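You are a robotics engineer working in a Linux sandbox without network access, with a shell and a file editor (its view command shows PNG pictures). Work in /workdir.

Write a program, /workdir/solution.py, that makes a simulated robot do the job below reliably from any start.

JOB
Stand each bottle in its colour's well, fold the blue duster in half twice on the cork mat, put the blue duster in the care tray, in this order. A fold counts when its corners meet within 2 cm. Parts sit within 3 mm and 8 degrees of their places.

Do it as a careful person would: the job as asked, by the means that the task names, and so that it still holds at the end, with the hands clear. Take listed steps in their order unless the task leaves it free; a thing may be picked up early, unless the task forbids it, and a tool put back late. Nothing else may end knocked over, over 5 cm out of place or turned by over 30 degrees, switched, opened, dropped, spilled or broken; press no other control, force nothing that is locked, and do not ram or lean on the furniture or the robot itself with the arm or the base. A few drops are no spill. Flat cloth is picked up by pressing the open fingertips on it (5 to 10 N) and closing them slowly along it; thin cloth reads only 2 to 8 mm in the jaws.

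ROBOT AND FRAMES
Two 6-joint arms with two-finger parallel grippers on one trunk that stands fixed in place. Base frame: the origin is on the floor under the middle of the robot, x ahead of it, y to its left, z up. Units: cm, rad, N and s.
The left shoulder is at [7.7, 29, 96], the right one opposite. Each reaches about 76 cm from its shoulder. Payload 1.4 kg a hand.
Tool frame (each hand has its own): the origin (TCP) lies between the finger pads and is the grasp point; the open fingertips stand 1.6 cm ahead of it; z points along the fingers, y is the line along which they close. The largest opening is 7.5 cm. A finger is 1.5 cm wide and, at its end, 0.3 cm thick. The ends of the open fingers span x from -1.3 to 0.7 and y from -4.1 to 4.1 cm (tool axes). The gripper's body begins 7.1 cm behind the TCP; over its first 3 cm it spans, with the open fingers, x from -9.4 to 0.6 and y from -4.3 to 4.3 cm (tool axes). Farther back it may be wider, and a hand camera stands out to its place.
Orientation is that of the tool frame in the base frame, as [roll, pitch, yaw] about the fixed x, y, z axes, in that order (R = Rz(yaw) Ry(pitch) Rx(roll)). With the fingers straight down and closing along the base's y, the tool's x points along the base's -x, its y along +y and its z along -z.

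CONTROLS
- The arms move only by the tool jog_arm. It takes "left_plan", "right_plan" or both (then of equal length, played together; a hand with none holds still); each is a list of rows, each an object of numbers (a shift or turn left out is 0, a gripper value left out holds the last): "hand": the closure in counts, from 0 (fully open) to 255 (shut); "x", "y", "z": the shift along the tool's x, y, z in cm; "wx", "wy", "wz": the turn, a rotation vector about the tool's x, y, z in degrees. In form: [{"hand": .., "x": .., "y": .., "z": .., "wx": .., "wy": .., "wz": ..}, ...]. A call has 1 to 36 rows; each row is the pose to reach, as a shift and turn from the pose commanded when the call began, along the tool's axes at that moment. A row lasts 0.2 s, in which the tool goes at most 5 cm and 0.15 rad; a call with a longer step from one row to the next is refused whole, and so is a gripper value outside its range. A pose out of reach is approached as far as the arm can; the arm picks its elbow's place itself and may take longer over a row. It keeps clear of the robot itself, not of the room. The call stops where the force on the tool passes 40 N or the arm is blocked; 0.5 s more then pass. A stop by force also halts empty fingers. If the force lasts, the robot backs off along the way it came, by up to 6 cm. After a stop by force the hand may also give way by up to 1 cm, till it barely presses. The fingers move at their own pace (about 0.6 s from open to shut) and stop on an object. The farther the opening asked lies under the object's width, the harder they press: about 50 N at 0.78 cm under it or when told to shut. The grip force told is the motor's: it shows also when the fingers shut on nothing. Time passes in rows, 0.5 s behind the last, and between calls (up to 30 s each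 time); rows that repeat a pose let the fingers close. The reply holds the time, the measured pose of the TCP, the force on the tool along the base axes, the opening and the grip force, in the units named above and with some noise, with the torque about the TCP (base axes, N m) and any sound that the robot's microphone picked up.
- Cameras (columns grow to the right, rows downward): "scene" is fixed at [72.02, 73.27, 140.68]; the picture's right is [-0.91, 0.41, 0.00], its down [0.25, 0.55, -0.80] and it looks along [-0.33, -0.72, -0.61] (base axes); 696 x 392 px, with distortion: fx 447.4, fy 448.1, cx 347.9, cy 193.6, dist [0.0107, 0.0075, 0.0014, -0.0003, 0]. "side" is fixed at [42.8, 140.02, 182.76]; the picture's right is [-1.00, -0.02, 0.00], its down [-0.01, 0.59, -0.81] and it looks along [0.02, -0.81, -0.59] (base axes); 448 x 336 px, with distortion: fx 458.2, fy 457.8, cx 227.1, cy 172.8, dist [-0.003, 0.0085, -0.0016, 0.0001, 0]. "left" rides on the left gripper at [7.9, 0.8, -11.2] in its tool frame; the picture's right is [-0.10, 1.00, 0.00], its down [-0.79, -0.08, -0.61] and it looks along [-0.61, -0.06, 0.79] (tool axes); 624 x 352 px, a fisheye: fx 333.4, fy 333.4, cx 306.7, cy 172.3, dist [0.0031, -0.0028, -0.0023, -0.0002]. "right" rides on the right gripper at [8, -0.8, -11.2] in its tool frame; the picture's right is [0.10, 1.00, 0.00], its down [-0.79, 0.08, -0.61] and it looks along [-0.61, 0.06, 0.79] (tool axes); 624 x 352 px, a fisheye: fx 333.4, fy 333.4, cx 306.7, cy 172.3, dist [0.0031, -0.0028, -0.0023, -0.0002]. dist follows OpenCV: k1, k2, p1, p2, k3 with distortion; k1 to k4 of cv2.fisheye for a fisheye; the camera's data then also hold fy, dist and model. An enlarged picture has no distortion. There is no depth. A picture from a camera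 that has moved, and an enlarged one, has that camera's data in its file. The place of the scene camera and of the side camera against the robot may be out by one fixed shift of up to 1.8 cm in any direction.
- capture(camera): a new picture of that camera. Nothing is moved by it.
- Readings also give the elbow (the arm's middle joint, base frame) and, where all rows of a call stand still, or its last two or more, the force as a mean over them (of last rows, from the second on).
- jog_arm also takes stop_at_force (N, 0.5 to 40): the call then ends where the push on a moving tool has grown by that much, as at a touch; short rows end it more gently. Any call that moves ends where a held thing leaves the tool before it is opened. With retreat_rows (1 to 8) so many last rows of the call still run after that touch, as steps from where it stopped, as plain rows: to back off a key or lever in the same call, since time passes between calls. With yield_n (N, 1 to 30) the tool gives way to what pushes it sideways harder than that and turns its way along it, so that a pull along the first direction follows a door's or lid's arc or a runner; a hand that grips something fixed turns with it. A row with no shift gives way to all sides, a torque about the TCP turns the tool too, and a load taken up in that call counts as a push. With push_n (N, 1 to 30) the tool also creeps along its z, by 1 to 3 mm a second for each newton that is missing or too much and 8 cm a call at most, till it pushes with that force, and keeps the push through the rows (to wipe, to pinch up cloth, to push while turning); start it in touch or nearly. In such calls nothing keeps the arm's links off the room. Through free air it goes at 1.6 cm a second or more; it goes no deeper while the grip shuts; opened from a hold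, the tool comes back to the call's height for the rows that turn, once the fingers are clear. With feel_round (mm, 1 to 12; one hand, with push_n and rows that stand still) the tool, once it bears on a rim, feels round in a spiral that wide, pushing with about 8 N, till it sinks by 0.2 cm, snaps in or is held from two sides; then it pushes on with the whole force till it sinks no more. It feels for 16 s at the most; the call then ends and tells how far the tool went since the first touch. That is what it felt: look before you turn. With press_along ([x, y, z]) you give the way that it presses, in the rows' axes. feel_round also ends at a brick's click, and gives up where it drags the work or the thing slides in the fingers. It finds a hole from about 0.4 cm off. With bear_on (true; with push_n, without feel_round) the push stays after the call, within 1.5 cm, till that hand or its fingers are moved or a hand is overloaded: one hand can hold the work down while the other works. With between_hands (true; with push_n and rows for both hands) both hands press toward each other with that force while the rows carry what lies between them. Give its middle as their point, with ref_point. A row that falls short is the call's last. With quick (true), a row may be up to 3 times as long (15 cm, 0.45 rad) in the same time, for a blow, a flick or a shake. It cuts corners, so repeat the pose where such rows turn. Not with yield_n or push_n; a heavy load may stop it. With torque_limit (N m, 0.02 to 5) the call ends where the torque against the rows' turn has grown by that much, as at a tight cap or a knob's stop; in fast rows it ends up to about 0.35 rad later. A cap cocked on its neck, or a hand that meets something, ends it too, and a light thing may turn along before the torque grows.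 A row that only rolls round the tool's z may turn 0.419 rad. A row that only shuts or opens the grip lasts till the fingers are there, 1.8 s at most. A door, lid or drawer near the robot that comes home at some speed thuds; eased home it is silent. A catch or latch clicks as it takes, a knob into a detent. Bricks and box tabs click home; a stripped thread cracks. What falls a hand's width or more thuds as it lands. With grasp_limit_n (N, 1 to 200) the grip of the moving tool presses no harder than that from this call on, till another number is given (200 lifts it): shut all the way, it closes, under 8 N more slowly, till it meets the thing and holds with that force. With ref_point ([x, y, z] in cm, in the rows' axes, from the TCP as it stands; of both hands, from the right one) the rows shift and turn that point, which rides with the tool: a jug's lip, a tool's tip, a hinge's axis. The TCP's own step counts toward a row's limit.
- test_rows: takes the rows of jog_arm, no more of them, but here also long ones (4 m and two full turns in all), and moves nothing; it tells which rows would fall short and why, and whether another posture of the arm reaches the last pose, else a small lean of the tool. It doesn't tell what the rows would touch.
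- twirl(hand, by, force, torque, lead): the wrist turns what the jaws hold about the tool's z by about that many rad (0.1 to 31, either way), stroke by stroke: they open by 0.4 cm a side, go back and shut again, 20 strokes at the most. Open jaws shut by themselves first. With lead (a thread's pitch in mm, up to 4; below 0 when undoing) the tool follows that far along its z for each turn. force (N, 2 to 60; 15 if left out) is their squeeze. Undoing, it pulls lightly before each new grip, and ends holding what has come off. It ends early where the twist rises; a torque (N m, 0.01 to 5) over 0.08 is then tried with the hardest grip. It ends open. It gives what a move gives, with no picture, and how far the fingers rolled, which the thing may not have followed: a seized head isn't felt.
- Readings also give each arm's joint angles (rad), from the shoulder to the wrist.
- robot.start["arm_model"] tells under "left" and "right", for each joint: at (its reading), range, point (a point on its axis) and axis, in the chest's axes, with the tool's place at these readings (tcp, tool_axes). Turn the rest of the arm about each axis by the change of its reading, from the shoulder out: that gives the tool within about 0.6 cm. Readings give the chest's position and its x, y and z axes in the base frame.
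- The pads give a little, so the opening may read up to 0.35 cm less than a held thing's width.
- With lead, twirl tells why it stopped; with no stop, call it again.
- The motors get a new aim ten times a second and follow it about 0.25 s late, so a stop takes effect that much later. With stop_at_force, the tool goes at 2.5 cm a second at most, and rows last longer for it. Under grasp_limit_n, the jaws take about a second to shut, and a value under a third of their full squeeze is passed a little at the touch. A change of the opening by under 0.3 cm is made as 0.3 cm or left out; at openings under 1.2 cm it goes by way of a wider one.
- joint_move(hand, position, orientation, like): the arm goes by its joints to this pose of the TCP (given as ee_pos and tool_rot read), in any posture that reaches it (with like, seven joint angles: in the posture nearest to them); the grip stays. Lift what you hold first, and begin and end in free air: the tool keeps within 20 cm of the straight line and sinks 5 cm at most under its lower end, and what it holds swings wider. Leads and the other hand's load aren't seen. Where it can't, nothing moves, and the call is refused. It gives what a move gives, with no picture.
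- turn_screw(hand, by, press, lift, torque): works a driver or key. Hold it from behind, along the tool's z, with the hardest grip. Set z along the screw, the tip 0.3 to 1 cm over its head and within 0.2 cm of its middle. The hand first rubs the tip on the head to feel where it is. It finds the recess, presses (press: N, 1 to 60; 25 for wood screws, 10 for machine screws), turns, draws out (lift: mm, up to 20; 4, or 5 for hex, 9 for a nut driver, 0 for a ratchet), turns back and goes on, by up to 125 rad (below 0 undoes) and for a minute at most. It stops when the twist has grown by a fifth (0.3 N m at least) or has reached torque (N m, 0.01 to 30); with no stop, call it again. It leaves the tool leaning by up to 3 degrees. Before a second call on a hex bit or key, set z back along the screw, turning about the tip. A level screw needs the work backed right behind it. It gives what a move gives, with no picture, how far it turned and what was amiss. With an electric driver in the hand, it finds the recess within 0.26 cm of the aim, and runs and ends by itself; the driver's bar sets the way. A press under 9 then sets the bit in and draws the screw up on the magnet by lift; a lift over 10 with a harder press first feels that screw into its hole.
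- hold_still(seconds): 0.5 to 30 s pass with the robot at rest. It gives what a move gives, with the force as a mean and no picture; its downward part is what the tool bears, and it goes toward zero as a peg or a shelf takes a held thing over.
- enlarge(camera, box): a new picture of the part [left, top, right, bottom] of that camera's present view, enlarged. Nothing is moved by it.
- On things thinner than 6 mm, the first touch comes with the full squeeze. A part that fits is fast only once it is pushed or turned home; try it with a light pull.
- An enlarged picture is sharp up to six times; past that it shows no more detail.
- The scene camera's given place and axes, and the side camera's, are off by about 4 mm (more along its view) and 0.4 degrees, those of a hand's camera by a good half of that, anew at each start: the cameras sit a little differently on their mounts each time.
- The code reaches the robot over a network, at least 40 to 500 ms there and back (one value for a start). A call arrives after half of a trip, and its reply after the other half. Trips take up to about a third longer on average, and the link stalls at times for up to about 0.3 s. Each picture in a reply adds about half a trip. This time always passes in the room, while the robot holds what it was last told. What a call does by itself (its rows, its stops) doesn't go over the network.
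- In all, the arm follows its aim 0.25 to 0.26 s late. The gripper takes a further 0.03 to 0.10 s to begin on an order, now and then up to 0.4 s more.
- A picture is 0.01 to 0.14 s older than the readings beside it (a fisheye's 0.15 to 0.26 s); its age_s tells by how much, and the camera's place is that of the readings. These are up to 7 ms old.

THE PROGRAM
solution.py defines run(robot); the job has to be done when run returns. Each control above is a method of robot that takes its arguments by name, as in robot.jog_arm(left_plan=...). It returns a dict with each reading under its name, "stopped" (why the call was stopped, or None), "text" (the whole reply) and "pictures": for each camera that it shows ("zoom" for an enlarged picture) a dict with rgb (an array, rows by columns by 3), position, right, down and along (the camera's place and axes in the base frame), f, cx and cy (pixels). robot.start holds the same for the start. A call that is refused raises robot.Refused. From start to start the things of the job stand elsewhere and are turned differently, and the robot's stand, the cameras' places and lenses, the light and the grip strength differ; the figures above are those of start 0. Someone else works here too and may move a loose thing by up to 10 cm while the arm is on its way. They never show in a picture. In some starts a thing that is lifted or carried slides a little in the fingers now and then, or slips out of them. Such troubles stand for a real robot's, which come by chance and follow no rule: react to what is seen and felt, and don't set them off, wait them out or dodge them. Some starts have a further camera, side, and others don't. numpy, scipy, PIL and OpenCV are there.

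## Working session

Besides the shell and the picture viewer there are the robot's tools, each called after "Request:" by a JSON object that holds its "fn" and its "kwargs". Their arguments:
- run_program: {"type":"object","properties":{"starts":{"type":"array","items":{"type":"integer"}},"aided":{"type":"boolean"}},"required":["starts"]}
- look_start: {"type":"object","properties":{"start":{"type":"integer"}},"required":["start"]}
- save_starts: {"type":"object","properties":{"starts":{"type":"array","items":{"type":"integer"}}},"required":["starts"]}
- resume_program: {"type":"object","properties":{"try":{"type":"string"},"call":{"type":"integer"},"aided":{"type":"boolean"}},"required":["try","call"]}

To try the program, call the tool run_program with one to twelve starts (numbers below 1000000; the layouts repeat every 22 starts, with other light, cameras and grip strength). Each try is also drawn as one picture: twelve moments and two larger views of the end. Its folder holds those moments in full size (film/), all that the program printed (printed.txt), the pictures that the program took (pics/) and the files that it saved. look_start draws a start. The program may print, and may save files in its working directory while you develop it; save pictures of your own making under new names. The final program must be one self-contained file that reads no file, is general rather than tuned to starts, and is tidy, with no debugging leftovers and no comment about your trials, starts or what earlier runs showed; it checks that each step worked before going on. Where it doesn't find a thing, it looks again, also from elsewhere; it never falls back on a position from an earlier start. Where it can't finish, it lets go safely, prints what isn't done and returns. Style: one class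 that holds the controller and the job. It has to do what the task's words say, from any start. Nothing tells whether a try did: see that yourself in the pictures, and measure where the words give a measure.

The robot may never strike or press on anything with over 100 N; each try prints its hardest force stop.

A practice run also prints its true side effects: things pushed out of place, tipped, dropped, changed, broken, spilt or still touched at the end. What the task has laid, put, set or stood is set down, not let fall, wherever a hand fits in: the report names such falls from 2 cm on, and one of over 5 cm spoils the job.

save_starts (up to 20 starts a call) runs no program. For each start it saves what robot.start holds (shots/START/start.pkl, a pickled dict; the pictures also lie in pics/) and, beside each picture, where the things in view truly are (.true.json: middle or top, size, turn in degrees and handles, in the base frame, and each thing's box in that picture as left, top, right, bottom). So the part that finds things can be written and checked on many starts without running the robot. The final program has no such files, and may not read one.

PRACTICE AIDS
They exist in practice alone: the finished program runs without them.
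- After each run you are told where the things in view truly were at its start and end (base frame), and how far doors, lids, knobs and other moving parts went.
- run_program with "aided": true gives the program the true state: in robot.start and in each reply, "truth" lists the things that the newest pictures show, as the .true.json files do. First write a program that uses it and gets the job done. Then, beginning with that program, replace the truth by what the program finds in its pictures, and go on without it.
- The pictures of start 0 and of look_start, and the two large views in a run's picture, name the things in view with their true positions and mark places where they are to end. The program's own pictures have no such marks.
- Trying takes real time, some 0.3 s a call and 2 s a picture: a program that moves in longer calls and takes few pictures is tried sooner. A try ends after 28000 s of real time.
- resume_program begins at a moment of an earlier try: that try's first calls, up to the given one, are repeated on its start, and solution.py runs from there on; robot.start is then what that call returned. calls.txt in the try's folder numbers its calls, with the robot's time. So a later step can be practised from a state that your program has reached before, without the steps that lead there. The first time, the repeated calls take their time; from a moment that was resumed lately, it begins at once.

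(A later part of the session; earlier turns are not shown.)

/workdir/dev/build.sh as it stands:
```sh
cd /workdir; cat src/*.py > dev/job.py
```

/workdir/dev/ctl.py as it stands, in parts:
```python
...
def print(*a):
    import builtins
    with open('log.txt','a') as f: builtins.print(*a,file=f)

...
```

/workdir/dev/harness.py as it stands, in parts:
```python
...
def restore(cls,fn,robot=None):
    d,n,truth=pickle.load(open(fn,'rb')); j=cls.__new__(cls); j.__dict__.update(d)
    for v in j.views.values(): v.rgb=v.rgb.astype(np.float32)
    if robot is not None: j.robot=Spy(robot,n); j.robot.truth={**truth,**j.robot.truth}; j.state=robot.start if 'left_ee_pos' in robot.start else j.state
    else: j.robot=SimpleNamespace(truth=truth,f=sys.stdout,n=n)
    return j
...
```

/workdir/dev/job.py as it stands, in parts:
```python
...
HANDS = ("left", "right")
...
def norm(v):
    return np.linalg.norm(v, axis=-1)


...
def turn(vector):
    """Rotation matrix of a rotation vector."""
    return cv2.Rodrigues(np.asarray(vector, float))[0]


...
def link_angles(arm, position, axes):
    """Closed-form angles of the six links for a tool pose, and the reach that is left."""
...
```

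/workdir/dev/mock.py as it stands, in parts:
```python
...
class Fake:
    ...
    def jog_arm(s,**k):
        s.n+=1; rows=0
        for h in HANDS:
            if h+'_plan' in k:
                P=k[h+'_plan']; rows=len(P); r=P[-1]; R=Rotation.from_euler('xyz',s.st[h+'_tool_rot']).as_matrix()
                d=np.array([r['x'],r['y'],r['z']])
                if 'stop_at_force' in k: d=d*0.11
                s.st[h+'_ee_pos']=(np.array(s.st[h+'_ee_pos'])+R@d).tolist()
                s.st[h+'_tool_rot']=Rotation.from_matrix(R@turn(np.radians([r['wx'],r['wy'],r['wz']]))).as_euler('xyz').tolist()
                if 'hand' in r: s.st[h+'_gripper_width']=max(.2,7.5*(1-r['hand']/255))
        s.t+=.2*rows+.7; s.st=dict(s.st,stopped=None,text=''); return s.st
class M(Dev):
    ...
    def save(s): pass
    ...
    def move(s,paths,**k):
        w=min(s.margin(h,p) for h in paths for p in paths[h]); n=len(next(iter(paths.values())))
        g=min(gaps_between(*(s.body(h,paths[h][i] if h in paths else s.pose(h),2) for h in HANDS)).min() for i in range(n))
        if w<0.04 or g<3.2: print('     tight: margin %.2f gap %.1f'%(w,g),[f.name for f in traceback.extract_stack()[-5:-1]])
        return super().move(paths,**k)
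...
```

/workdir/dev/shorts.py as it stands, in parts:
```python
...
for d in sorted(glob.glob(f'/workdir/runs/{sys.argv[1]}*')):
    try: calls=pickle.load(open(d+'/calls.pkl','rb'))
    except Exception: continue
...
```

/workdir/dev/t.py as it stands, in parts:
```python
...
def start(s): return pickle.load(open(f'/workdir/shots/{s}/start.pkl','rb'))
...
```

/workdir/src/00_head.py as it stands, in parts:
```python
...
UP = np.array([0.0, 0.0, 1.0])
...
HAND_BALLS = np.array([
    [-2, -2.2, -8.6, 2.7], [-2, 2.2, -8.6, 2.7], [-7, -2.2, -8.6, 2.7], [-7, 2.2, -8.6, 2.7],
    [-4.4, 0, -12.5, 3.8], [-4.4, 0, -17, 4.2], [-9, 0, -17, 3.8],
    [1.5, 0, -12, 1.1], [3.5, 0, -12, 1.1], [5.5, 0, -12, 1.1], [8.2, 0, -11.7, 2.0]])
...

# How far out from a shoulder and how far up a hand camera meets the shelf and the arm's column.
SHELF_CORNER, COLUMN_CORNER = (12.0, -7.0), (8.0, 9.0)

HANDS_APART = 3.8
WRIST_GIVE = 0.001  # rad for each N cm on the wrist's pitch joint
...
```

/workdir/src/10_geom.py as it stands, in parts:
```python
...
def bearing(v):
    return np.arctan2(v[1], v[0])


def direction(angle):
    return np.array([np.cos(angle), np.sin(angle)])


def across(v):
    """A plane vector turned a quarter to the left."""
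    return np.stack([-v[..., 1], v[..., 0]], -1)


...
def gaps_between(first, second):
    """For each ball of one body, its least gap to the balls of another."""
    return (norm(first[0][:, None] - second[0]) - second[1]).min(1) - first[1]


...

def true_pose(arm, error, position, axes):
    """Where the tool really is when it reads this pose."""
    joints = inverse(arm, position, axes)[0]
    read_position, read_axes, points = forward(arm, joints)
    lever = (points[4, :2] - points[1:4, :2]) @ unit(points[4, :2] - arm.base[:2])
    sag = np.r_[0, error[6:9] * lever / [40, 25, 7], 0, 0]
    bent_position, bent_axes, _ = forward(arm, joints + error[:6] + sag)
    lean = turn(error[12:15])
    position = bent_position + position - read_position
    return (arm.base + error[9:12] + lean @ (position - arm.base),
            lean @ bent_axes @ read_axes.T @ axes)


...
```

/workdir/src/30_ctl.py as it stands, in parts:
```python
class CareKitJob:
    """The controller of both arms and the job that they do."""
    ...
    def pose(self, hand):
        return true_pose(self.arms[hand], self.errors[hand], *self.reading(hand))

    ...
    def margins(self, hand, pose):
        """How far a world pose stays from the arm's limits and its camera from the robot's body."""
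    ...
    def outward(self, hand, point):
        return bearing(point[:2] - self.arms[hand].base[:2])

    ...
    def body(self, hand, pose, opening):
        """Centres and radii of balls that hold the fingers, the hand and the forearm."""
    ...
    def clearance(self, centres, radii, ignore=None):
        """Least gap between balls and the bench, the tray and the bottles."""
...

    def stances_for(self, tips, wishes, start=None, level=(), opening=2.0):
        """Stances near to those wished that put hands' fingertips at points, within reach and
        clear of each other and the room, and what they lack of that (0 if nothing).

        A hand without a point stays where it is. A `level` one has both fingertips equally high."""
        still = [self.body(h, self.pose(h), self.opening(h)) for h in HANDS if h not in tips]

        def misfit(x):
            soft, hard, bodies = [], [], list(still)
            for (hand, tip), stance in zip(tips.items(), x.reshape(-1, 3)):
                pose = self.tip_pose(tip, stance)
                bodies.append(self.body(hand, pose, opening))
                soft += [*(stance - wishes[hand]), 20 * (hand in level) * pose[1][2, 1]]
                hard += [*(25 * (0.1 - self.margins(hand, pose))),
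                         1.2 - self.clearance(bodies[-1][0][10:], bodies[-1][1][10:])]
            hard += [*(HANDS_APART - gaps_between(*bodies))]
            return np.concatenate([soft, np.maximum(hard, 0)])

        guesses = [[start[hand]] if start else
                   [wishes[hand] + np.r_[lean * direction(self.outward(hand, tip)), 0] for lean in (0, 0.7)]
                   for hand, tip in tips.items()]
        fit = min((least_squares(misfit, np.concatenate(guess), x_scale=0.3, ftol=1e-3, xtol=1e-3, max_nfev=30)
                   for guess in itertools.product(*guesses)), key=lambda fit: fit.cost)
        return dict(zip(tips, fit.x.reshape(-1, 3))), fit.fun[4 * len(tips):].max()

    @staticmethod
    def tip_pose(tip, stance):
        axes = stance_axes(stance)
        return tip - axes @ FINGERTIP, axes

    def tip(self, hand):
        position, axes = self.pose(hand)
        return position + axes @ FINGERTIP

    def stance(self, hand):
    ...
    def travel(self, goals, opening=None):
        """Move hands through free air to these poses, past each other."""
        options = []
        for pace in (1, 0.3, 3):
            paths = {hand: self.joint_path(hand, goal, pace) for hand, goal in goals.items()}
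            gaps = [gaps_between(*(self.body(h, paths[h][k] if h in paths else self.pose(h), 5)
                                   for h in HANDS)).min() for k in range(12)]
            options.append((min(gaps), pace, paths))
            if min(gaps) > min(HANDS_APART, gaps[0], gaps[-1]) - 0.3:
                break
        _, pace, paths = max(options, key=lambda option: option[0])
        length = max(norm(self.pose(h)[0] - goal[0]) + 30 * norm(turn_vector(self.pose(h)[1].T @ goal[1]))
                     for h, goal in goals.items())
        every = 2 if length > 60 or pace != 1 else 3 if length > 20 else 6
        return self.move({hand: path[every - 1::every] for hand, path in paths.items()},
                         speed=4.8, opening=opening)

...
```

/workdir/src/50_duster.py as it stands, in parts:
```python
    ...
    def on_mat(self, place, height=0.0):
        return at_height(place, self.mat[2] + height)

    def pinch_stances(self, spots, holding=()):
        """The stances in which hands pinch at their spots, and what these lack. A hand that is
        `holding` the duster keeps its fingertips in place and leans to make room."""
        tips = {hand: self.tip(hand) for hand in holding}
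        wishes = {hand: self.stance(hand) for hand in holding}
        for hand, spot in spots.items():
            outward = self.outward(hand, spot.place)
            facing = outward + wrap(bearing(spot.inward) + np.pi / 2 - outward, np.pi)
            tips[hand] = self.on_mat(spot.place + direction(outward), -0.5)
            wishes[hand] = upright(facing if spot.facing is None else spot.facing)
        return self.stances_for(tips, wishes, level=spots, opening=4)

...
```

Request:
{"fn": "run_program", "kwargs": {"starts": [0,1,2,3,4,5], "aided": true}}

```text
start 0: the program ran to its end; ended at 191 s after 450 calls; force stops 0; side effects: none; picture: runs/052_start0/film.png
truly, at the start (base frame, cm): polish bottle middle [60.3, -3.1, 79.4], turned 21.0 degrees; fret oil bottle middle [45.8, -1.0, 79.4], turned -101.0 degrees; cleaner bottle middle [34.6, -4.4, 79.4], turned -170.0 degrees; blue duster middle [57.3, 24.2, 76.6], its own corners [[60.4, 27.3, 74.4], [51.8, 30.9, 74.4], [59.2, 29.1, 75.8], [55.2, 12.4, 74.4]], 18% lying open; cork mat top [53.0, 22.5, 74.3], turned -90.0 degrees; care tray top [44.0, -20.0, 74.6], turned -90.0 degrees; care tray middle [47.0, -20.0, 75.5], turned -90.0 degrees
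truly, at the end (base frame, cm): polish bottle middle [60.3, -3.1, 79.4], turned 21.0 degrees; fret oil bottle middle [45.8, -1.0, 79.4], turned -101.0 degrees; cleaner bottle middle [34.6, -4.4, 79.4], turned -170.0 degrees; blue duster middle [57.3, 24.2, 76.6], its own corners [[60.4, 27.3, 74.4], [51.8, 30.9, 74.4], [59.2, 29.1, 75.8], [55.2, 12.4, 74.4]], 18% lying open; cork mat top [53.0, 22.5, 74.3], turned -90.0 degrees; care tray top [44.0, -20.0, 74.6], turned -90.0 degrees; care tray middle [47.0, -20.0, 75.5], turned -90.0 degrees

start 1: the program ran to its end; ended at 46 s after 450 calls; force stops 0; side effects: none; picture: runs/052_start1/film.png
truly, at the start (base frame, cm): polish bottle middle [36.6, -9.1, 79.4], turned -17.0 degrees; fret oil bottle middle [50.4, -6.0, 79.4], turned 73.0 degrees; cleaner bottle middle [56.0, -9.0, 79.4], turned -85.0 degrees; blue duster middle [54.5, 13.8, 76.4], its own corners [[59.6, 14.2, 74.4], [54.1, 20.9, 74.5], [54.9, 22.1, 79.4], [47.4, 2.8, 74.4]], 25% lying open; cork mat top [53.0, 17.5, 74.3], turned -90.0 degrees; care tray top [44.0, -25.0, 74.6], turned -90.0 degrees; care tray middle [47.0, -25.0, 75.5], turned -90.0 degrees
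truly, at the end (base frame, cm): polish bottle middle [36.6, -9.1, 79.4], turned -17.0 degrees; fret oil bottle middle [50.4, -6.0, 79.4], turned 73.0 degrees; cleaner bottle middle [56.0, -9.0, 79.4], turned -85.0 degrees; blue duster middle [54.5, 13.8, 76.4], its own corners [[59.6, 14.2, 74.4], [54.1, 20.9, 74.5], [54.9, 22.1, 79.4], [47.4, 2.8, 74.4]], 25% lying open; cork mat top [53.0, 17.5, 74.3], turned -90.0 degrees; care tray top [44.0, -25.0, 74.6], turned -90.0 degrees; care tray middle [47.0, -25.0, 75.5], turned -90.0 degrees

start 2: the program ran to its end; ended at 44 s after 450 calls; force stops 0; side effects: none; picture: runs/052_start2/film.png
truly, at the start (base frame, cm): polish bottle middle [38.9, -4.5, 79.4], turned -165.0 degrees; fret oil bottle middle [68.2, -3.2, 79.4], turned 66.0 degrees; cleaner bottle middle [50.7, -3.7, 79.4], turned -107.0 degrees; blue duster middle [51.1, 23.3, 76.3], its own corners [[55.8, 24.5, 74.4], [50.4, 32.4, 74.4], [57.0, 26.4, 76.4], [45.1, 11.9, 74.4]], 22% lying open; cork mat top [53.0, 22.5, 74.3], turned -90.0 degrees; care tray top [44.0, -20.0, 74.6], turned -90.0 degrees; care tray middle [47.0, -20.0, 75.5], turned -90.0 degrees; red plug middle [42.0, 54.2, 74.6], turned 90.0 degrees; yellow plug middle [37.2, 55.2, 74.6], turned 90.0 degrees
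truly, at the end (base frame, cm): polish bottle middle [38.9, -4.5, 79.4], turned -165.0 degrees; fret oil bottle middle [68.2, -3.2, 79.4], turned 66.0 degrees; cleaner bottle middle [50.7, -3.7, 79.4], turned -107.0 degrees; blue duster middle [51.1, 23.3, 76.3], its own corners [[55.8, 24.5, 74.4], [50.4, 32.4, 74.4], [57.0, 26.4, 76.4], [45.1, 11.9, 74.4]], 22% lying open; cork mat top [53.0, 22.5, 74.3], turned -90.0 degrees; care tray top [44.0, -20.0, 74.6], turned -90.0 degrees; care tray middle [47.0, -20.0, 75.5], turned -90.0 degrees; red plug middle [42.0, 54.2, 74.6], turned 90.0 degrees; yellow plug middle [37.2, 55.2, 74.6], turned 90.0 degrees

start 3: the program ran to its end; ended at 68 s after 450 calls; force stops 0; side effects: none; picture: runs/052_start3/film.png
truly, at the start (base frame, cm): polish bottle middle [26.8, -6.0, 79.4], turned -110.0 degrees; fret oil bottle middle [59.5, -8.3, 79.4], turned 10.0 degrees; cleaner bottle middle [36.2, -9.1, 79.4], turned -19.0 degrees; blue duster middle [51.9, 11.7, 76.5], its own corners [[57.0, 14.3, 74.4], [50.8, 20.2, 74.4], [39.7, 10.8, 74.4], [49.4, -0.3, 74.5]], 25% lying open; cork mat top [48.0, 17.5, 74.3], turned -90.0 degrees; care tray top [39.0, -25.0, 74.6], turned -90.0 degrees; care tray middle [42.0, -25.0, 75.5], turned -90.0 degrees; red plug middle [37.0, 49.2, 74.6], turned 90.0 degrees
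truly, at the end (base frame, cm): polish bottle middle [26.8, -6.0, 79.4], turned -110.0 degrees; fret oil bottle middle [59.5, -8.3, 79.4], turned 10.0 degrees; cleaner bottle middle [36.2, -9.1, 79.4], turned -19.0 degrees; blue duster middle [51.9, 11.7, 76.5], its own corners [[57.0, 14.3, 74.4], [50.8, 20.2, 74.4], [39.7, 10.8, 74.4], [49.4, -0.3, 74.5]], 25% lying open; cork mat top [48.0, 17.5, 74.3], turned -90.0 degrees; care tray top [39.0, -25.0, 74.6], turned -90.0 degrees; care tray middle [42.0, -25.0, 75.5], turned -90.0 degrees; red plug middle [37.0, 49.2, 74.6], turned 90.0 degrees

start 4: the program ran to its end; ended at 172 s after 450 calls; force stops 0; side effects: none; picture: runs/052_start4/film.png
truly, at the start (base frame, cm): polish bottle middle [37.4, -1.9, 79.4], turned 148.0 degrees; fret oil bottle middle [57.1, -3.9, 79.4], turned -33.0 degrees; cleaner bottle middle [44.4, -4.2, 79.4], turned -89.0 degrees; blue duster middle [61.3, 23.6, 76.3], its own corners [[66.2, 26.1, 74.7], [57.7, 30.4, 74.4], [67.0, 19.7, 77.0], [62.8, 12.9, 74.4]], 22% lying open; cork mat top [58.0, 22.5, 74.3], turned -90.0 degrees; care tray top [49.0, -20.0, 74.6], turned -90.0 degrees; care tray middle [52.0, -20.0, 75.5], turned -90.0 degrees; red plug middle [47.0, 54.2, 74.6], turned 90.0 degrees; yellow plug middle [42.2, 55.2, 74.6], turned 90.0 degrees
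truly, at the end (base frame, cm): polish bottle middle [37.4, -1.9, 79.4], turned 148.0 degrees; fret oil bottle middle [57.1, -3.9, 79.4], turned -33.0 degrees; cleaner bottle middle [44.4, -4.2, 79.4], turned -89.0 degrees; blue duster middle [61.3, 23.6, 76.3], its own corners [[66.2, 26.1, 74.7], [57.7, 30.4, 74.4], [67.0, 19.7, 77.0], [62.8, 12.9, 74.4]], 22% lying open; cork mat top [58.0, 22.5, 74.3], turned -90.0 degrees; care tray top [49.0, -20.0, 74.6], turned -90.0 degrees; care tray middle [52.0, -20.0, 75.5], turned -90.0 degrees; red plug middle [47.0, 54.2, 74.6], turned 90.0 degrees; yellow plug middle [42.2, 55.2, 74.6], turned 90.0 degrees

start 5: the program ran to its end; ended at 47 s after 450 calls; force stops 0; side effects: none; picture: runs/052_start5/film.png
truly, at the start (base frame, cm): polish bottle middle [43.8, -18.8, 79.4], turned 171.0 degrees; fret oil bottle middle [65.6, -21.1, 79.4], turned -22.0 degrees; cleaner bottle middle [34.6, -19.6, 79.4], turned -89.0 degrees; blue duster middle [57.9, 6.8, 76.3], its own corners [[62.2, 9.3, 74.4], [54.8, 17.7, 75.1], [61.8, 12.3, 78.0], [55.3, -4.3, 74.6]], 20% lying open; cork mat top [53.0, 7.5, 74.3], turned -90.0 degrees; care tray top [44.0, -35.0, 74.6], turned -90.0 degrees; care tray middle [47.0, -35.0, 75.5], turned -90.0 degrees; red plug middle [42.0, 39.2, 74.6], turned 90.0 degrees; yellow plug middle [37.2, 40.2, 74.6], turned 90.0 degrees
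truly, at the end (base frame, cm): polish bottle middle [43.8, -18.8, 79.4], turned 171.0 degrees; fret oil bottle middle [65.6, -21.1, 79.4], turned -22.0 degrees; cleaner bottle middle [34.6, -19.6, 79.4], turned -89.0 degrees; blue duster middle [57.9, 6.8, 76.3], its own corners [[62.2, 9.3, 74.4], [54.8, 17.7, 75.1], [61.8, 12.3, 78.0], [55.3, -4.3, 74.6]], 20% lying open; cork mat top [53.0, 7.5, 74.3], turned -90.0 degrees; care tray top [44.0, -35.0, 74.6], turned -90.0 degrees; care tray middle [47.0, -35.0, 75.5], turned -90.0 degrees; red plug middle [42.0, 39.2, 74.6], turned 90.0 degrees; yellow plug middle [37.2, 40.2, 74.6], turned 90.0 degrees
```

```bash
cd /workdir/dev; cat > armfit.py <<'E'
from harness import *
import glob,re,collections
def load():
    D=[]; C=collections.Counter()
    for f in sorted(glob.glob('/workdir/runs/052*/probe.pkl')):
        arms,out=pickle.load(open(f,'rb'))
        for mover,seq,t in out:
            ms=re.findall(r'(left|right) hand would fall short[^(]*\(row (\d+): (.*?); short by ([\d.]+)',t)
            if not ms: C['none']+=1; D.append((arms,{h:seq[h][-1] for h in HANDS},'free')); continue
            h,row,why,by=min(ms,key=lambda m:int(m[1])); row=int(row); C[why,row>3]+=1
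            if row>3 and 'meet' in why:
                P={x:((seq[x][row-1][0]+seq[x][row-2][0])/2,seq[x][row-1][1]) for x in HANDS}; D.append((arms,P,why))
    print(C); return D
if __name__=='__main__':
    D=load(); j=CareKitJob.__new__(CareKitJob); R=[]
    for arms,P,why in D:
        j.arms=arms; A,B=(j.body(h,P[h],2.5) for h in HANDS); G=norm(A[0][:,None]-B[0])-A[1][:,None]-B[1]; a,b=np.unravel_index(G.argmin(),G.shape); R.append((why,G.min(),min(a,b),max(a,b)))
    for w in set(r[0] for r in R): print(w,np.percentile([r[1] for r in R if r[0]==w],[1,10,50,90,99]))
    pickle.dump(D,open('armfit.pkl','wb'))
E
python armfit.py
```

```text
Counter({'none': 1443, ('the arm would meet the other arm', True): 805, ("the arm would meet the robot's body", False): 405, ('joint 6 at its end (1 is at the shoulder)', False): 27, ('joint 4 at its end (1 is at the shoulder)', False): 13, ("the arm would meet the robot's body", True): 4, ('the arm would meet the other arm', False): 3})
free [-1.64 -1.3  -0.59 -0.12 -0.01]
the arm would meet the robot's body [6.12 6.15 6.81 8.41 8.8 ]
the arm would meet the other arm [-1.12 -0.39  1.04  3.33  5.32]
```

```bash
cd /workdir/dev; cat > armfit2.py <<'E'
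from armfit import *
D=pickle.load(open('armfit.pkl','rb')); D=[d for d in D if 'body' not in d[2]]
def frames(arm,p,ax):
    a=link_angles(arm,p,ax)[0]; wrist=p-ax@arm.hand
    F3=turn(UP*a[0])@turn([0,a[1]+a[2],0]); F4=F3@turn([0,a[3],0]); F5=F4@turn([-a[4],0,0]); j4=wrist-F4[:,2]*arm.links[2]
    return [(p,ax),(wrist,F5),(wrist,F4),(j4,F3)]
arm=D[0][0]['left']; print(arm.hand,arm.links); f=frames(arm,*D[0][1]['left']); print((f[1][1].T@f[0][1]).round(2))
O=np.array([[[f[0] for f in frames(a[h],*P[h])] for h in HANDS] for a,P,w in D]); A=np.array([[[f[1] for f in frames(a[h],*P[h])] for h in HANDS] for a,P,w in D]); free=np.array([w=='free' for a,P,w in D])
# frame, mirrored, x,y,z,r
B0=[(0,1,0,1.5,0.5,1.0),(0,1,-1,1.8,-2,1.5),(0,1,-3,2,-5.5,2.1),(0,1,-2,2.2,-8.6,2.7),(0,1,-7,2.2,-8.6,2.7),(0,1,-7.5,4,-8.6,2),(0,0,-4.4,0,-12.5,3.8),(0,0,-4.4,0,-16,3.8),(0,0,2,0,-12,1.2),(0,0,5,0,-12,1.2),(0,0,8.2,0,-11.7,2),
 (1,0,0,0,0,3.5),(1,0,0,0,4,3.5),(2,0,-4,0,0,3.5),(2,0,4,0,0,3),(2,0,-4,0,-4,3),(3,1,0,1,0,4),(3,0,0,0,-6,4),(3,0,0,0,-12,4),(3,0,0,0,-19,4)]
def gaps(x,idx,soft=0):
    b=x.reshape(-1,4); fr=np.array([q[0] for q in B0]); mir=np.array([q[1] for q in B0],bool); b=b*np.where(mir[:,None],1,[1,0,1,1])
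    b=np.r_[b,b[mir]*[1,-1,1,1]]; fr=np.r_[fr,fr[mir]]
    C=(O[idx][:,:,fr]+np.einsum('nhbij,bj->nhbi',A[idx][:,:,fr],b[:,:3])).astype(np.float32)
    C-=C[:,:1,:1]; d2=(C[:,0]**2).sum(-1)[:,:,None]+(C[:,1]**2).sum(-1)[:,None]-2*C[:,0]@C[:,1].transpose(0,2,1)
    G=(np.sqrt(np.maximum(d2,0))-b[:,3][:,None]-b[:,3]).reshape(len(C),-1); m=G.min(1)
    return m-soft*np.log(np.exp(-(G-m[:,None])/soft).sum(1)) if soft else m
x0=np.array([q[2:] for q in B0],float).ravel(); x=x0.copy(); rng=np.random.default_rng(0); tr=rng.random(len(D))<.85
for soft in (.5,.2,.08):
    def res(x):
        g=gaps(x,tr,soft); return np.r_[np.where(free[tr],np.minimum(g-.1,0),g),.12*(x-x0)]
    x=least_squares(res,x,diff_step=None,jac=lambda x:np.array([(res(x+.03*e)-res(x-.03*e))/.06 for e in np.eye(len(x))]).T,max_nfev=10,loss='soft_l1',f_scale=.6).x
    for s in (tr,~tr):
        g=gaps(x,s); print(soft,np.percentile(g[~free[s]],[1,10,50,90,99,100]),np.percentile(g[free[s]],[0,1,10,50]))
for q,b in zip(B0,x.reshape(-1,4)): print(q[:2],b.round(1))
np.save('armfit.npy',x)
E
time python armfit2.py
```

```text
[ 4.4   0.   16.63] [26.4  25.22  7.4 ]
[[ 1.    0.01  0.  ]
 [-0.01  1.    0.  ]
 [-0.   -0.    1.  ]]
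0.5 [-0.81 -0.27  0.32  1.22  2.97  3.74] [-0.82 -0.35  0.2   1.  ]
0.5 [-0.75 -0.36  0.25  1.32  2.92  4.07] [-0.45 -0.39  0.22  0.96]
0.2 [-0.9  -0.45  0.05  0.6   1.16  2.44] [-1.19 -0.46  0.16  1.12]
0.2 [-0.83 -0.44 -0.01  0.49  1.55  3.27] [-0.57 -0.44  0.14  1.09]
0.08 [-0.9  -0.43  0.05  0.56  1.18  2.28] [-1.02 -0.38  0.15  1.15]
0.08 [-0.84 -0.41  0.    0.5   1.53  3.1 ] [-0.63 -0.46  0.13  1.08]
(0, 1) [-0.1  4.   1.7  0.3]
(0, 1) [ 1.3  2.3 -2.7  0.3]
(0, 1) [-3.4  2.1 -6.   0.1]
(0, 1) [-2.3  5.8 -8.1  0.5]
(0, 1) [-9.2  2.  -9.9  0.3]
(0, 1) [-9.2  5.9 -6.3  0.7]
(0, 0) [ -3.7  -0.  -12.8   1.2]
(0, 0) [ -4.6   0.  -15.6   3. ]
(0, 0) [  1.1  -0.  -11.6   0.5]
(0, 0) [  5.7   0.  -13.6   0.1]
(0, 0) [  9.3   0.  -12.2   0.8]
(1, 0) [-1.1 -0.  -1.4  2.9]
(1, 0) [-1.   0.   4.8  1. ]
(2, 0) [-7.1 -0.   0.5  3.1]
(2, 0) [ 1.3  0.  -1.2  2.4]
(2, 0) [-6.8  0.  -2.5  3. ]
(3, 1) [0.2 0.4 0.7 4.5]
(3, 0) [-0.4 -0.  -3.4  3.9]
(3, 0) [-0.  -0.  -9.1  2.2]
(3, 0) [ -4.9  -0.  -21.4   8. ]
real	1m18.011s
user	1m8.433s
sys	0m7.379s
```

```bash
cd /workdir/dev; python - <<'E'
s=open('armfit2.py').read()
i,k=s.index('B0=['),s.index('def gaps')
s=s[:i]+'''B0=[(0,1,0,3.5,0.5,1.0),(0,1,-1,3.5,-2.8,1.3),(0,1,-2.3,4.6,-7.7,1.6),(0,1,-5.3,4.6,-7.7,1.6),(0,1,-8.2,4.8,-7.2,1.6),(0,1,-7.3,1.5,-8.3,2.2),(0,1,-1.6,1.5,-8.3,2.1),(0,0,-4.4,0,-12.5,2.8),(0,0,-4.6,0,-15.6,3),(0,0,2,0,-12,1.0),(0,0,5.3,0,-12.3,1.0),(0,0,8.6,0,-12.2,1.4),
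 (1,0,-1,0,-1.4,3),(2,0,-7,0,0,3.3),(2,0,-6.5,0,-2.5,3.1),(2,0,1,0,-1.2,2.6),(3,0,0,0,0.5,4.7),(3,0,0,0,-4,3.8),(3,0,0,0,-9,2.8),(3,0,0,0,-14,2.8),(3,0,0,0,-19,3.5)]
'''+s[k:]
s=s.replace('.12*(x-x0)','np.tile([.3,.3,.3,1.0],len(B0))*(x-x0)').replace('(.5,.2,.08)','(.2,.08)')
open('armfit3.py','w').write(s)
E
time python armfit3.py
```

```text
[ 4.4   0.   16.63] [26.4  25.22  7.4 ]
[[ 1.    0.01  0.  ]
 [-0.01  1.    0.  ]
 [-0.   -0.    1.  ]]
0.2 [-0.85 -0.39  0.09  0.53  1.06  2.03] [-1.35 -0.43  0.13  0.99]
0.2 [-0.79 -0.39  0.1   0.51  1.35  2.35] [-0.73 -0.43  0.21  1.02]
0.08 [-0.87 -0.41  0.04  0.47  1.03  2.78] [-1.35 -0.4   0.13  1.02]
0.08 [-0.8  -0.4   0.08  0.51  1.2   2.09] [-0.42 -0.24  0.15  1.06]
(0, 1) [-0.8  3.6  0.5  0.5]
(0, 1) [-0.   5.3 -2.5  0.5]
(0, 1) [-1.4  6.5 -8.8 -0. ]
(0, 1) [-5.1  7.  -6.2  0.4]
(0, 1) [-9.6  5.8 -6.3  0.5]
(0, 1) [-9.2  1.9 -9.9  0.3]
(0, 1) [-0.  -1.4 -9.4  0.4]
(0, 0) [ -4.4   0.  -11.4   1.7]
(0, 0) [ -4.7   0.  -15.9   3. ]
(0, 0) [  1.4   0.  -12.3   0.6]
(0, 0) [  5.   -0.  -12.8   0.4]
(0, 0) [  9.    0.  -12.2   0.9]
(1, 0) [-1.2  0.  -1.4  2.9]
(2, 0) [-7.1 -0.   0.5  3.1]
(2, 0) [-6.8  0.  -2.3  3. ]
(2, 0) [ 1.2 -0.  -1.4  2.5]
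(3, 0) [0.2 0.  0.6 4.8]
(3, 0) [-0.4  0.  -3.5  3.8]
(3, 0) [-0.4 -0.  -8.7  2.5]
(3, 0) [ -0.9  -0.  -13.8   2.7]
(3, 0) [ -0.1   0.  -19.7   4. ]
real	1m38.347s
user	1m19.070s
sys	0m8.791s
```

```bash
cd /workdir/dev; cat > armchk.py <<'E'
s=open('armfit3.py').read(); exec(s[:s.index('x0=np')]); x=np.load('armfit.npy').reshape(-1,4); arms=D[0][0]
def balls(h,pose,o):
    F=frames(arms[h],*pose); out=[]
    for i,(q,b) in enumerate(zip(B0,x)):
        y=(b[1]+(o-7.5)/2*(i<5))*q[1]
        for sg in ((1,-1) if q[1] else (1,)): out.append([*(F[q[0]][0]+F[q[0]][1]@[b[0],sg*y,b[2]]),b[3],i])
    return np.array(out)
for d in sorted(glob.glob('/workdir/runs/0[15][18]*')):
    try: calls=pickle.load(open(d+'/calls.pkl','rb'))
    except Exception: continue
    out=[]
    for n,(name,k,rep) in enumerate(calls):
        if name!='jog_arm' or 'left_ee_pos' not in rep: continue
        P={h:(np.array(rep[h+'_ee_pos']),Rotation.from_euler('xyz',rep[h+'_tool_rot']).as_matrix()) for h in HANDS}; g=[]
        for fixed in (0,1):
            a,b=(balls(h,P[h],7.5 if fixed else rep[h+'_gripper_width']) for h in HANDS); G=norm(a[:,None,:3]-b[:,:3])-a[:,None,3]-b[:,3]; i,m=np.unravel_index(G.argmin(),G.shape); g.append('%.1f'%G.min())
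        bad='would meet' in rep['text']
        if bad and float(g[1])<9 or float(g[1])<.7: out.append(f"{'X' if bad else 'ok'}{n}:{g[0]}/{g[1]}({a[i,4]:.0f},{b[m,4]:.0f})")
    if out: print(d[-11:],' '.join(out))
E
python armchk.py | tail -n +5
```

```text
018_start12 ok82:4.3/0.5(2,3) ok84:5.0/0.5(2,3) ok88:6.0/0.4(3,3) X125:0.8/0.8(13,16) X126:1.3/1.3(13,16) X129:1.3/1.3(13,13) X130:0.9/0.9(13,13) X131:0.9/0.9(13,13) X134:0.6/0.6(13,16)
018_start13 ok87:3.2/0.6(4,3) ok88:3.1/0.3(4,3) X92:1.7/1.2(4,3) X135:0.3/0.3(14,16) X136:0.4/0.4(14,16) X138:0.2/0.2(14,16) X157:0.2/0.2(14,17) X158:0.5/0.5(14,17) X160:0.2/0.2(14,16) ok170:0.1/0.1(14,16) X175:0.8/0.8(14,17) ok176:0.1/0.1(14,16) ok177:0.1/0.1(14,16) ok178:0.1/0.1(14,16) X179:0.2/0.2(14,16) X180:0.3/0.3(14,16) X182:0.4/0.4(14,16) X192:0.8/0.8(14,15) X195:1.0/1.0(14,15) X196:0.4/0.4(14,16) X197:-0.2/-0.2(14,16) ok198:-0.4/-0.4(14,16) ok199:-0.4/-0.4(14,16) ok200:0.1/0.1(14,15) X201:-0.1/-0.1(14,15) X202:0.4/0.4(14,16) X204:0.5/0.5(14,15) X205:0.3/0.3(14,15) X209:1.1/1.1(14,16) X214:0.4/0.4(14,16) X217:1.0/1.0(14,16) ok218:0.0/0.0(14,16) X219:-0.1/-0.1(14,16) ok220:-0.3/-0.3(14,16) ok221:-0.2/-0.2(14,16) ok222:0.2/0.2(14,15) X223:-0.3/-0.3(14,15) X224:-0.3/-0.3(14,15) X226:-0.3/-0.3(14,15) X227:-0.0/-0.0(14,15) X229:-0.8/-0.8(14,16) ok230:-1.1/-1.1(14,16) X231:-0.2/-0.2(14,16)
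018_start14 ok74:2.6/0.6(4,4) ok101:6.1/0.2(2,4)
018_start20 X80:1.2/1.2(13,13) X82:1.4/1.4(13,13) X83:0.7/0.7(13,13) ok95:0.3/0.3(20,13) X104:1.5/1.5(16,13) X105:1.3/1.3(16,13) X107:1.4/1.4(16,13) X108:1.9/1.6(9,4) X109:0.8/0.8(16,13) ok112:0.0/0.0(17,13) X126:1.2/1.2(16,13) X130:0.9/0.8(8,4) ok135:0.7/0.5(8,4) ok150:2.1/0.4(3,4) ok151:1.9/0.2(2,4)
018_start21 X104:0.2/0.2(13,13)
/018_start3 ok72:2.2/0.6(3,3) ok75:2.0/0.3(3,3) X77:1.2/1.2(3,3) X78:1.1/1.1(16,14) X79:0.5/0.5(16,14) ok80:0.4/0.4(16,14)
/051_start0 ok141:2.1/0.4(2,3) ok142:2.1/0.4(2,3) ok143:2.0/0.4(2,3) X170:1.0/1.0(11,13) X173:1.7/1.7(11,13) X174:1.4/1.4(11,13) X177:-0.4/-0.4(11,13) ok178:-0.4/-0.4(11,13) X179:-0.4/-0.4(11,13)
/051_start1 ok101:4.5/0.3(3,3) X117:1.0/1.0(14,16) X119:0.6/0.6(14,16) ok120:0.5/0.5(14,16) X121:0.7/0.7(14,16) X168:1.6/1.6(20,13) X215:1.0/0.5(3,3) ok216:0.9/0.6(3,3) ok217:0.8/-0.4(3,3)
051_start10 ok81:3.9/0.0(3,3) X234:-0.2/-0.2(20,14) X236:0.8/0.8(20,14) X239:4.1/3.0(11,4) X242:4.6/3.1(11,4) X243:3.9/3.7(11,4) X247:1.9/1.9(11,13) ok255:0.4/0.4(16,14) X256:0.2/0.2(16,14) ok257:0.2/0.2(16,14) X258:-0.2/-0.2(16,14) ok259:-0.2/-0.2(16,14) ok260:0.2/0.2(16,14) X278:0.5/0.5(13,16) ok279:0.5/0.5(13,16) X280:0.2/0.2(13,16)
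/051_start3 ok71:2.8/-0.1(3,3) ok74:3.5/0.4(4,4) ok75:3.1/0.3(3,3) ok76:2.3/-0.1(3,3) ok77:2.3/-0.2(3,3) ok78:1.2/0.0(3,3) ok79:1.2/0.1(3,3) X80:0.9/0.5(3,3)
/051_start4 ok162:1.1/0.6(3,3) X167:0.6/0.6(16,14) ok168:0.6/0.6(16,14) ok169:-0.2/-0.2(16,14) ok170:-0.2/-0.2(16,14) ok171:-0.3/-0.3(8,13)
/051_start6 ok147:4.2/0.0(3,3) ok149:6.0/-0.1(3,3) ok150:5.8/-0.1(3,3) ok151:2.6/0.1(3,3) ok238:0.2/0.2(14,16) ok239:0.2/0.2(14,16) X240:-0.1/-0.1(14,16) ok241:-0.0/-0.0(14,16) ok242:0.1/0.1(14,16)
/051_start7 X123:0.8/0.8(14,16) X125:0.6/0.6(14,16) X136:1.1/1.1(11,5) X172:1.0/1.0(2,3) ok174:0.9/0.6(2,3)
```

```bash
cd /workdir; python - <<'E'
s=open('src/00_head.py').read()
s=s.replace('''# How far out from a shoulder''','''# Balls at the corners by which the arms meet each other: in the axes of the tool, of the wrist's
# last and first link, and of the forearm.
TOOL_CORNERS = np.array([[-0.8, 3.6, 0.5, 0.5], [0, 5.3, -2.5, 0.5], [-1.4, 6.4, -8.8, 0.1],
                         [-5.1, 7.0, -6.2, 0.4], [-9.6, 5.8, -6.3, 0.5], [-9.2, 1.9, -9.9, 0.3],
                         [0, 1.4, -9.4, 0.4]])
ARM_CORNERS = (
    np.r_[TOOL_CORNERS, TOOL_CORNERS * [1, -1, 1, 1],
          [[-4.4, 0, -11.4, 1.7], [-4.7, 0, -15.9, 3], [1.4, 0, -12.3, 0.6], [5, 0, -12.8, 0.4],
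           [9, 0, -12.2, 0.9]]],
    np.array([[-1.2, 0, -1.4, 2.9]]),
    np.array([[-7.1, 0, 0.5, 3.1], [-6.8, 0, -2.3, 3], [1.2, 0, -1.4, 2.5]]),
    np.array([[0.2, 0, 0.6, 4.8], [-0.4, 0, -3.5, 3.8], [-0.4, 0, -8.7, 2.5], [-0.9, 0, -13.8, 2.7],
              [0, 0, -19.7, 4]]))

# How far out from a shoulder''').replace('HANDS_APART = 3.8','HANDS_APART = 2.5')
open('src/00_head.py','w').write(s)
s=open('src/10_geom.py').read()
s=s.replace('''def true_pose(''','''def arm_corners(arm, position, axes):
    """Centres and radii of the balls by which an arm meets the other one."""
    angles, wrist = link_angles(arm, position, axes)[0], position - axes @ arm.hand
    forearm = turn(UP * angles[0]) @ turn([0, angles[1] + angles[2], 0])
    pitched = forearm @ turn([0, angles[3], 0])
    frames = ((position, axes), (wrist, pitched @ turn([-angles[4], 0, 0])), (wrist, pitched),
              (wrist - arm.links[2] * pitched[:, 2], forearm))
    return (np.concatenate([origin + balls[:, :3] @ turned.T
                            for (origin, turned), balls in zip(frames, ARM_CORNERS)]),
            np.concatenate(ARM_CORNERS)[:, 3])


def true_pose(''')
open('src/10_geom.py','w').write(s)
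s=open('src/30_ctl.py').read()
i,k=s.index('    def stances_for'),s.index('    @staticmethod\n    def tip_pose')
s=s[:i]+'''    def gaps(self, poses):
        """Gaps between the arms at these poses; a hand without one stays where it is."""
        return gaps_between(*(arm_corners(self.arms[hand], *(poses.get(hand) or self.pose(hand)))
                              for hand in HANDS))

    def stances_for(self, tips, wishes, start=None, level=(), apart=HANDS_APART):
        """Stances near to those wished that put hands' fingertips at points, within reach and
        clear of each other and the room, and what they lack of that (0 if nothing).

        A hand without a point stays where it is. A `level` one has both fingertips equally high."""
        still = {hand: self.pose(hand) for hand in HANDS if hand not in tips}

        def misfit(x):
            soft, hard, poses = [], [], dict(still)
            for (hand, tip), stance in zip(tips.items(), x.reshape(-1, 3)):
                poses[hand] = position, axes = self.tip_pose(tip, stance)
                soft += [*(stance - wishes[hand]), 20 * (hand in level) * axes[2, 1]]
                hard += [*(25 * (SPARE_MARGINS - self.margins(hand, poses[hand]))),
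                         1.2 - self.clearance(position + HAND_BALLS[:, :3] @ axes.T, HAND_BALLS[:, 3])]
            return np.concatenate([soft, np.maximum(np.r_[hard, apart - self.gaps(poses)], 0)])

        guesses = [[start[hand]] if start else
                   [wishes[hand] + np.r_[lean * direction(self.outward(hand, tip)), 0] for lean in (0, 0.7)]
                   for hand, tip in tips.items()]
        fit = min((least_squares(misfit, np.concatenate(guess), x_scale=0.3, ftol=1e-3, xtol=1e-3, max_nfev=30)
                   for guess in itertools.product(*guesses)), key=lambda fit: fit.cost)
        return dict(zip(tips, fit.x.reshape(-1, 3))), fit.fun[4 * len(tips):].max()

'''+s[k:]
s=s.replace('''            gaps = [gaps_between(*(self.body(h, paths[h][k] if h in paths else self.pose(h), 5)
                                   for h in HANDS)).min() for k in range(12)]
''','''            gaps = [self.gaps(dict(zip(paths, poses))).min() for poses in zip(*paths.values())]
''')
open('src/30_ctl.py','w').write(s)
s=open('src/00_head.py').read()
s=s.replace('HANDS_APART = 2.5','HANDS_APART = 2.5\nSPARE_MARGINS = np.array([0.1] * 6 + [0.15, 0.2, 0.2])')
open('src/00_head.py','w').write(s)
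s=open('src/50_duster.py').read()
s=s.replace('level=spots, opening=4)','level=spots)')
open('src/50_duster.py','w').write(s)
s=open('dev/mock.py').read()
s=s.replace("min(gaps_between(*(s.body(h,paths[h][i] if h in paths else s.pose(h),2) for h in HANDS)).min() for i in range(n))","min(s.gaps({h:paths[h][i] for h in paths}).min() for i in range(n))").replace('g<3.2','g<2')
open('dev/mock.py','w').write(s)
E
sh dev/build.sh; cd dev; cat > geo2.py <<'E'
from mock import *
j=restore(M,glob.glob('/workdir/runs/051_start4/ck*')[0]); j.robot=Fake(j.state); j.tray=None; j.bottles={}
for h in HANDS: j.errors[h]*=0
def D(s): return '%4.0f%4.0f%5.0f'%tuple(np.degrees(s))
def case(R,th,near):
    e=direction(np.radians(th)); n=across(e); far='left' if near=='right' else 'right'; be=bearing(e); out=[]; prev=None
    for s,z,lean in ((2.8,0,0),(11.5,13,.25),(25.2,3.2,.5)):
        tips={near:j.on_mat(R+2.4*e+s*n,z),far:j.on_mat(R+12.7*e+s*n,z)}
        st,lack=j.stances_for(tips,{h:np.r_[-lean*n,be] for h in HANDS},level=[far] if z==0 else ())
        out.append(f"{D(st[near])} |{D(st[far])} {lack:.1f}")
    print(f'  th{th:3d} {near[0]}',' || '.join(out))
for m in ((58,22.5),(58,7.5),(48,17.5),(43,22.5),(43,12.5)):
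    for x,th in ((max(m[0]-19.7,34),0),(max(m[0]-19.7,40),0),(max(m[0]-19.7,32)+9,18)):
        print(m,x); case(np.array([x,m[1]-19.7]),th,'right')
        if th==0: case(np.array([x,m[1]-19.7]),th,'left')
E
python geo2.py
```

```text
(58, 22.5) 38.3
  th  0 r   32  -5    2 |  18   4   12 0.1 ||   17  12   -7 |  -1 -21    9 0.2 ||   34  25  -11 |   0 -29    0 0.0
  th  0 l   39 -12   -1 |  23   3    6 0.0 ||    3 -30    7 |  21  31   -6 0.0 ||   -4 -21   -5 |  46  37  -14 0.1
(58, 22.5) 40
  th  0 r   35  -6    1 |  16   4   12 0.3 ||   21  11  -10 |   3 -22   14 0.4 ||   36  26  -11 |   0 -29   -0 0.0
  th  0 l   43 -10   -0 |  26   4    9 0.0 ||    6 -30   11 |  25  29  -13 0.0 ||   -2 -26   -8 |  52  40   -7 0.0
(58, 22.5) 47.3
  th 18 r   42  11   21 |  21  10   26 0.0 ||   38   9   24 |  16 -12   13 0.0 ||   39  26    9 |   9 -27   18 0.0
(58, 7.5) 38.3
  th  0 r   47   5   -1 |  28  -7  -13 0.0 ||   20  -8   -9 |  -0 -38   12 0.0 ||   21  -0   -3 |  -7 -37    9 0.1
  th  0 l   32   2   -2 |  19  -5  -13 0.1 ||   17 -39    3 |  27  13   12 0.1 ||   18 -40   -0 |  21  19  -18 0.0
(58, 7.5) 40
  th  0 r    7  36  -30 |  28 -13  -25 0.1 ||   10  12    2 |  23 -41   -7 0.1 ||   19   3  -12 |  -2 -25    7 0.0
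  th  0 l   33   2   -3 |  19  -4  -13 0.1 ||   40 -21  -15 |  17  10  -12 0.0 ||   35 -31  -24 |  34  10  -13 0.1
(58, 7.5) 47.3
  th 18 r   11  36    4 |  36  -9  -13 0.1 ||   17   8   10 |  14 -35   15 0.0 ||   23   2   12 |  22 -42   14 0.0
(48, 17.5) 34
  th  0 r   28  -3   11 |   6   1   14 0.6 ||   10   5   -3 |  -6 -26    3 0.0 ||   25  13   -8 |  -6 -30   -0 0.0
  th  0 l   18 -37   13 |  17   8   25 0.2 ||   29 -37    2 |  18  14    2 0.0 ||   10 -30  -17 |  25  32   -1 0.0
(48, 17.5) 40
  th  0 r   42  -5    2 |  20   3    8 0.0 ||   18   4   -6 |   1 -37   -5 0.0 ||   31  17   -9 |  -0 -29   -0 0.0
  th  0 l   35 -15   -3 |  19   1    4 0.0 ||   -5 -34   15 |  28  18    7 0.1 ||   -3 -29    1 |  42  29  -10 0.0
(48, 17.5) 41
  th 18 r   21   1   30 |  -2  -5   67 0.0 ||   16  10    9 |  13 -34   15 0.0 ||   28  13   11 |   2 -31   18 0.1
(43, 22.5) 34
  th  0 r   20  23    4 |  -2  -0    3 0.2 ||   12  10   -4 |  -6 -20    2 0.0 ||   29  23  -10 |   0 -29    0 0.0
  th  0 l   33  13    3 |  17  -2   -7 0.0 ||    0 -28    0 |  13  29   -2 0.0 ||   -3 -27   -0 |  42  30  -11 0.0
(43, 22.5) 40
  th  0 r   35  -6    1 |  16   4   12 0.3 ||   21  11  -10 |   3 -22   14 0.4 ||   36  26  -11 |   0 -29   -0 0.0
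  th  0 l   43 -10   -0 |  26   4    9 0.0 ||    6 -30   11 |  25  29  -13 0.0 ||   -2 -26   -8 |  52  40   -7 0.0
(43, 22.5) 41
  th 18 r   12  25   22 |   5   1   12 0.3 ||   12  19   23 |   6  -8   17 0.2 ||   33  22   10 |   7 -30   17 0.0
(43, 12.5) 34
  th  0 r   32 -12   -3 |  18   3    8 0.0 ||   13  14   16 |  -4 -18    2 0.1 ||   18   6   -8 |  -5 -23    4 0.0
  th  0 l   21   3  -13 |   2  -1  -24 0.1 ||   21 -37    5 |  12  11    3 0.0 ||    1 -29    1 |  14  27  -17 0.2
(43, 12.5) 40
  th  0 r   29  29  -12 |  21  -9  -22 0.0 ||   22  -0  -11 |   4 -35   -9 0.0 ||   25  10  -11 |   0 -33   -3 0.0
  th  0 l   35   7   -1 |  18  -3  -10 0.0 ||   -4 -40   19 |  23  13    1 0.0 ||   34 -24  -26 |  35  19  -19 0.1
(43, 12.5) 41
  th 18 r   40   4   20 |  21   9   23 0.0 ||   12   2   17 |   1 -23   19 0.0 ||   24   4   10 |   2 -33   17 0.0
```

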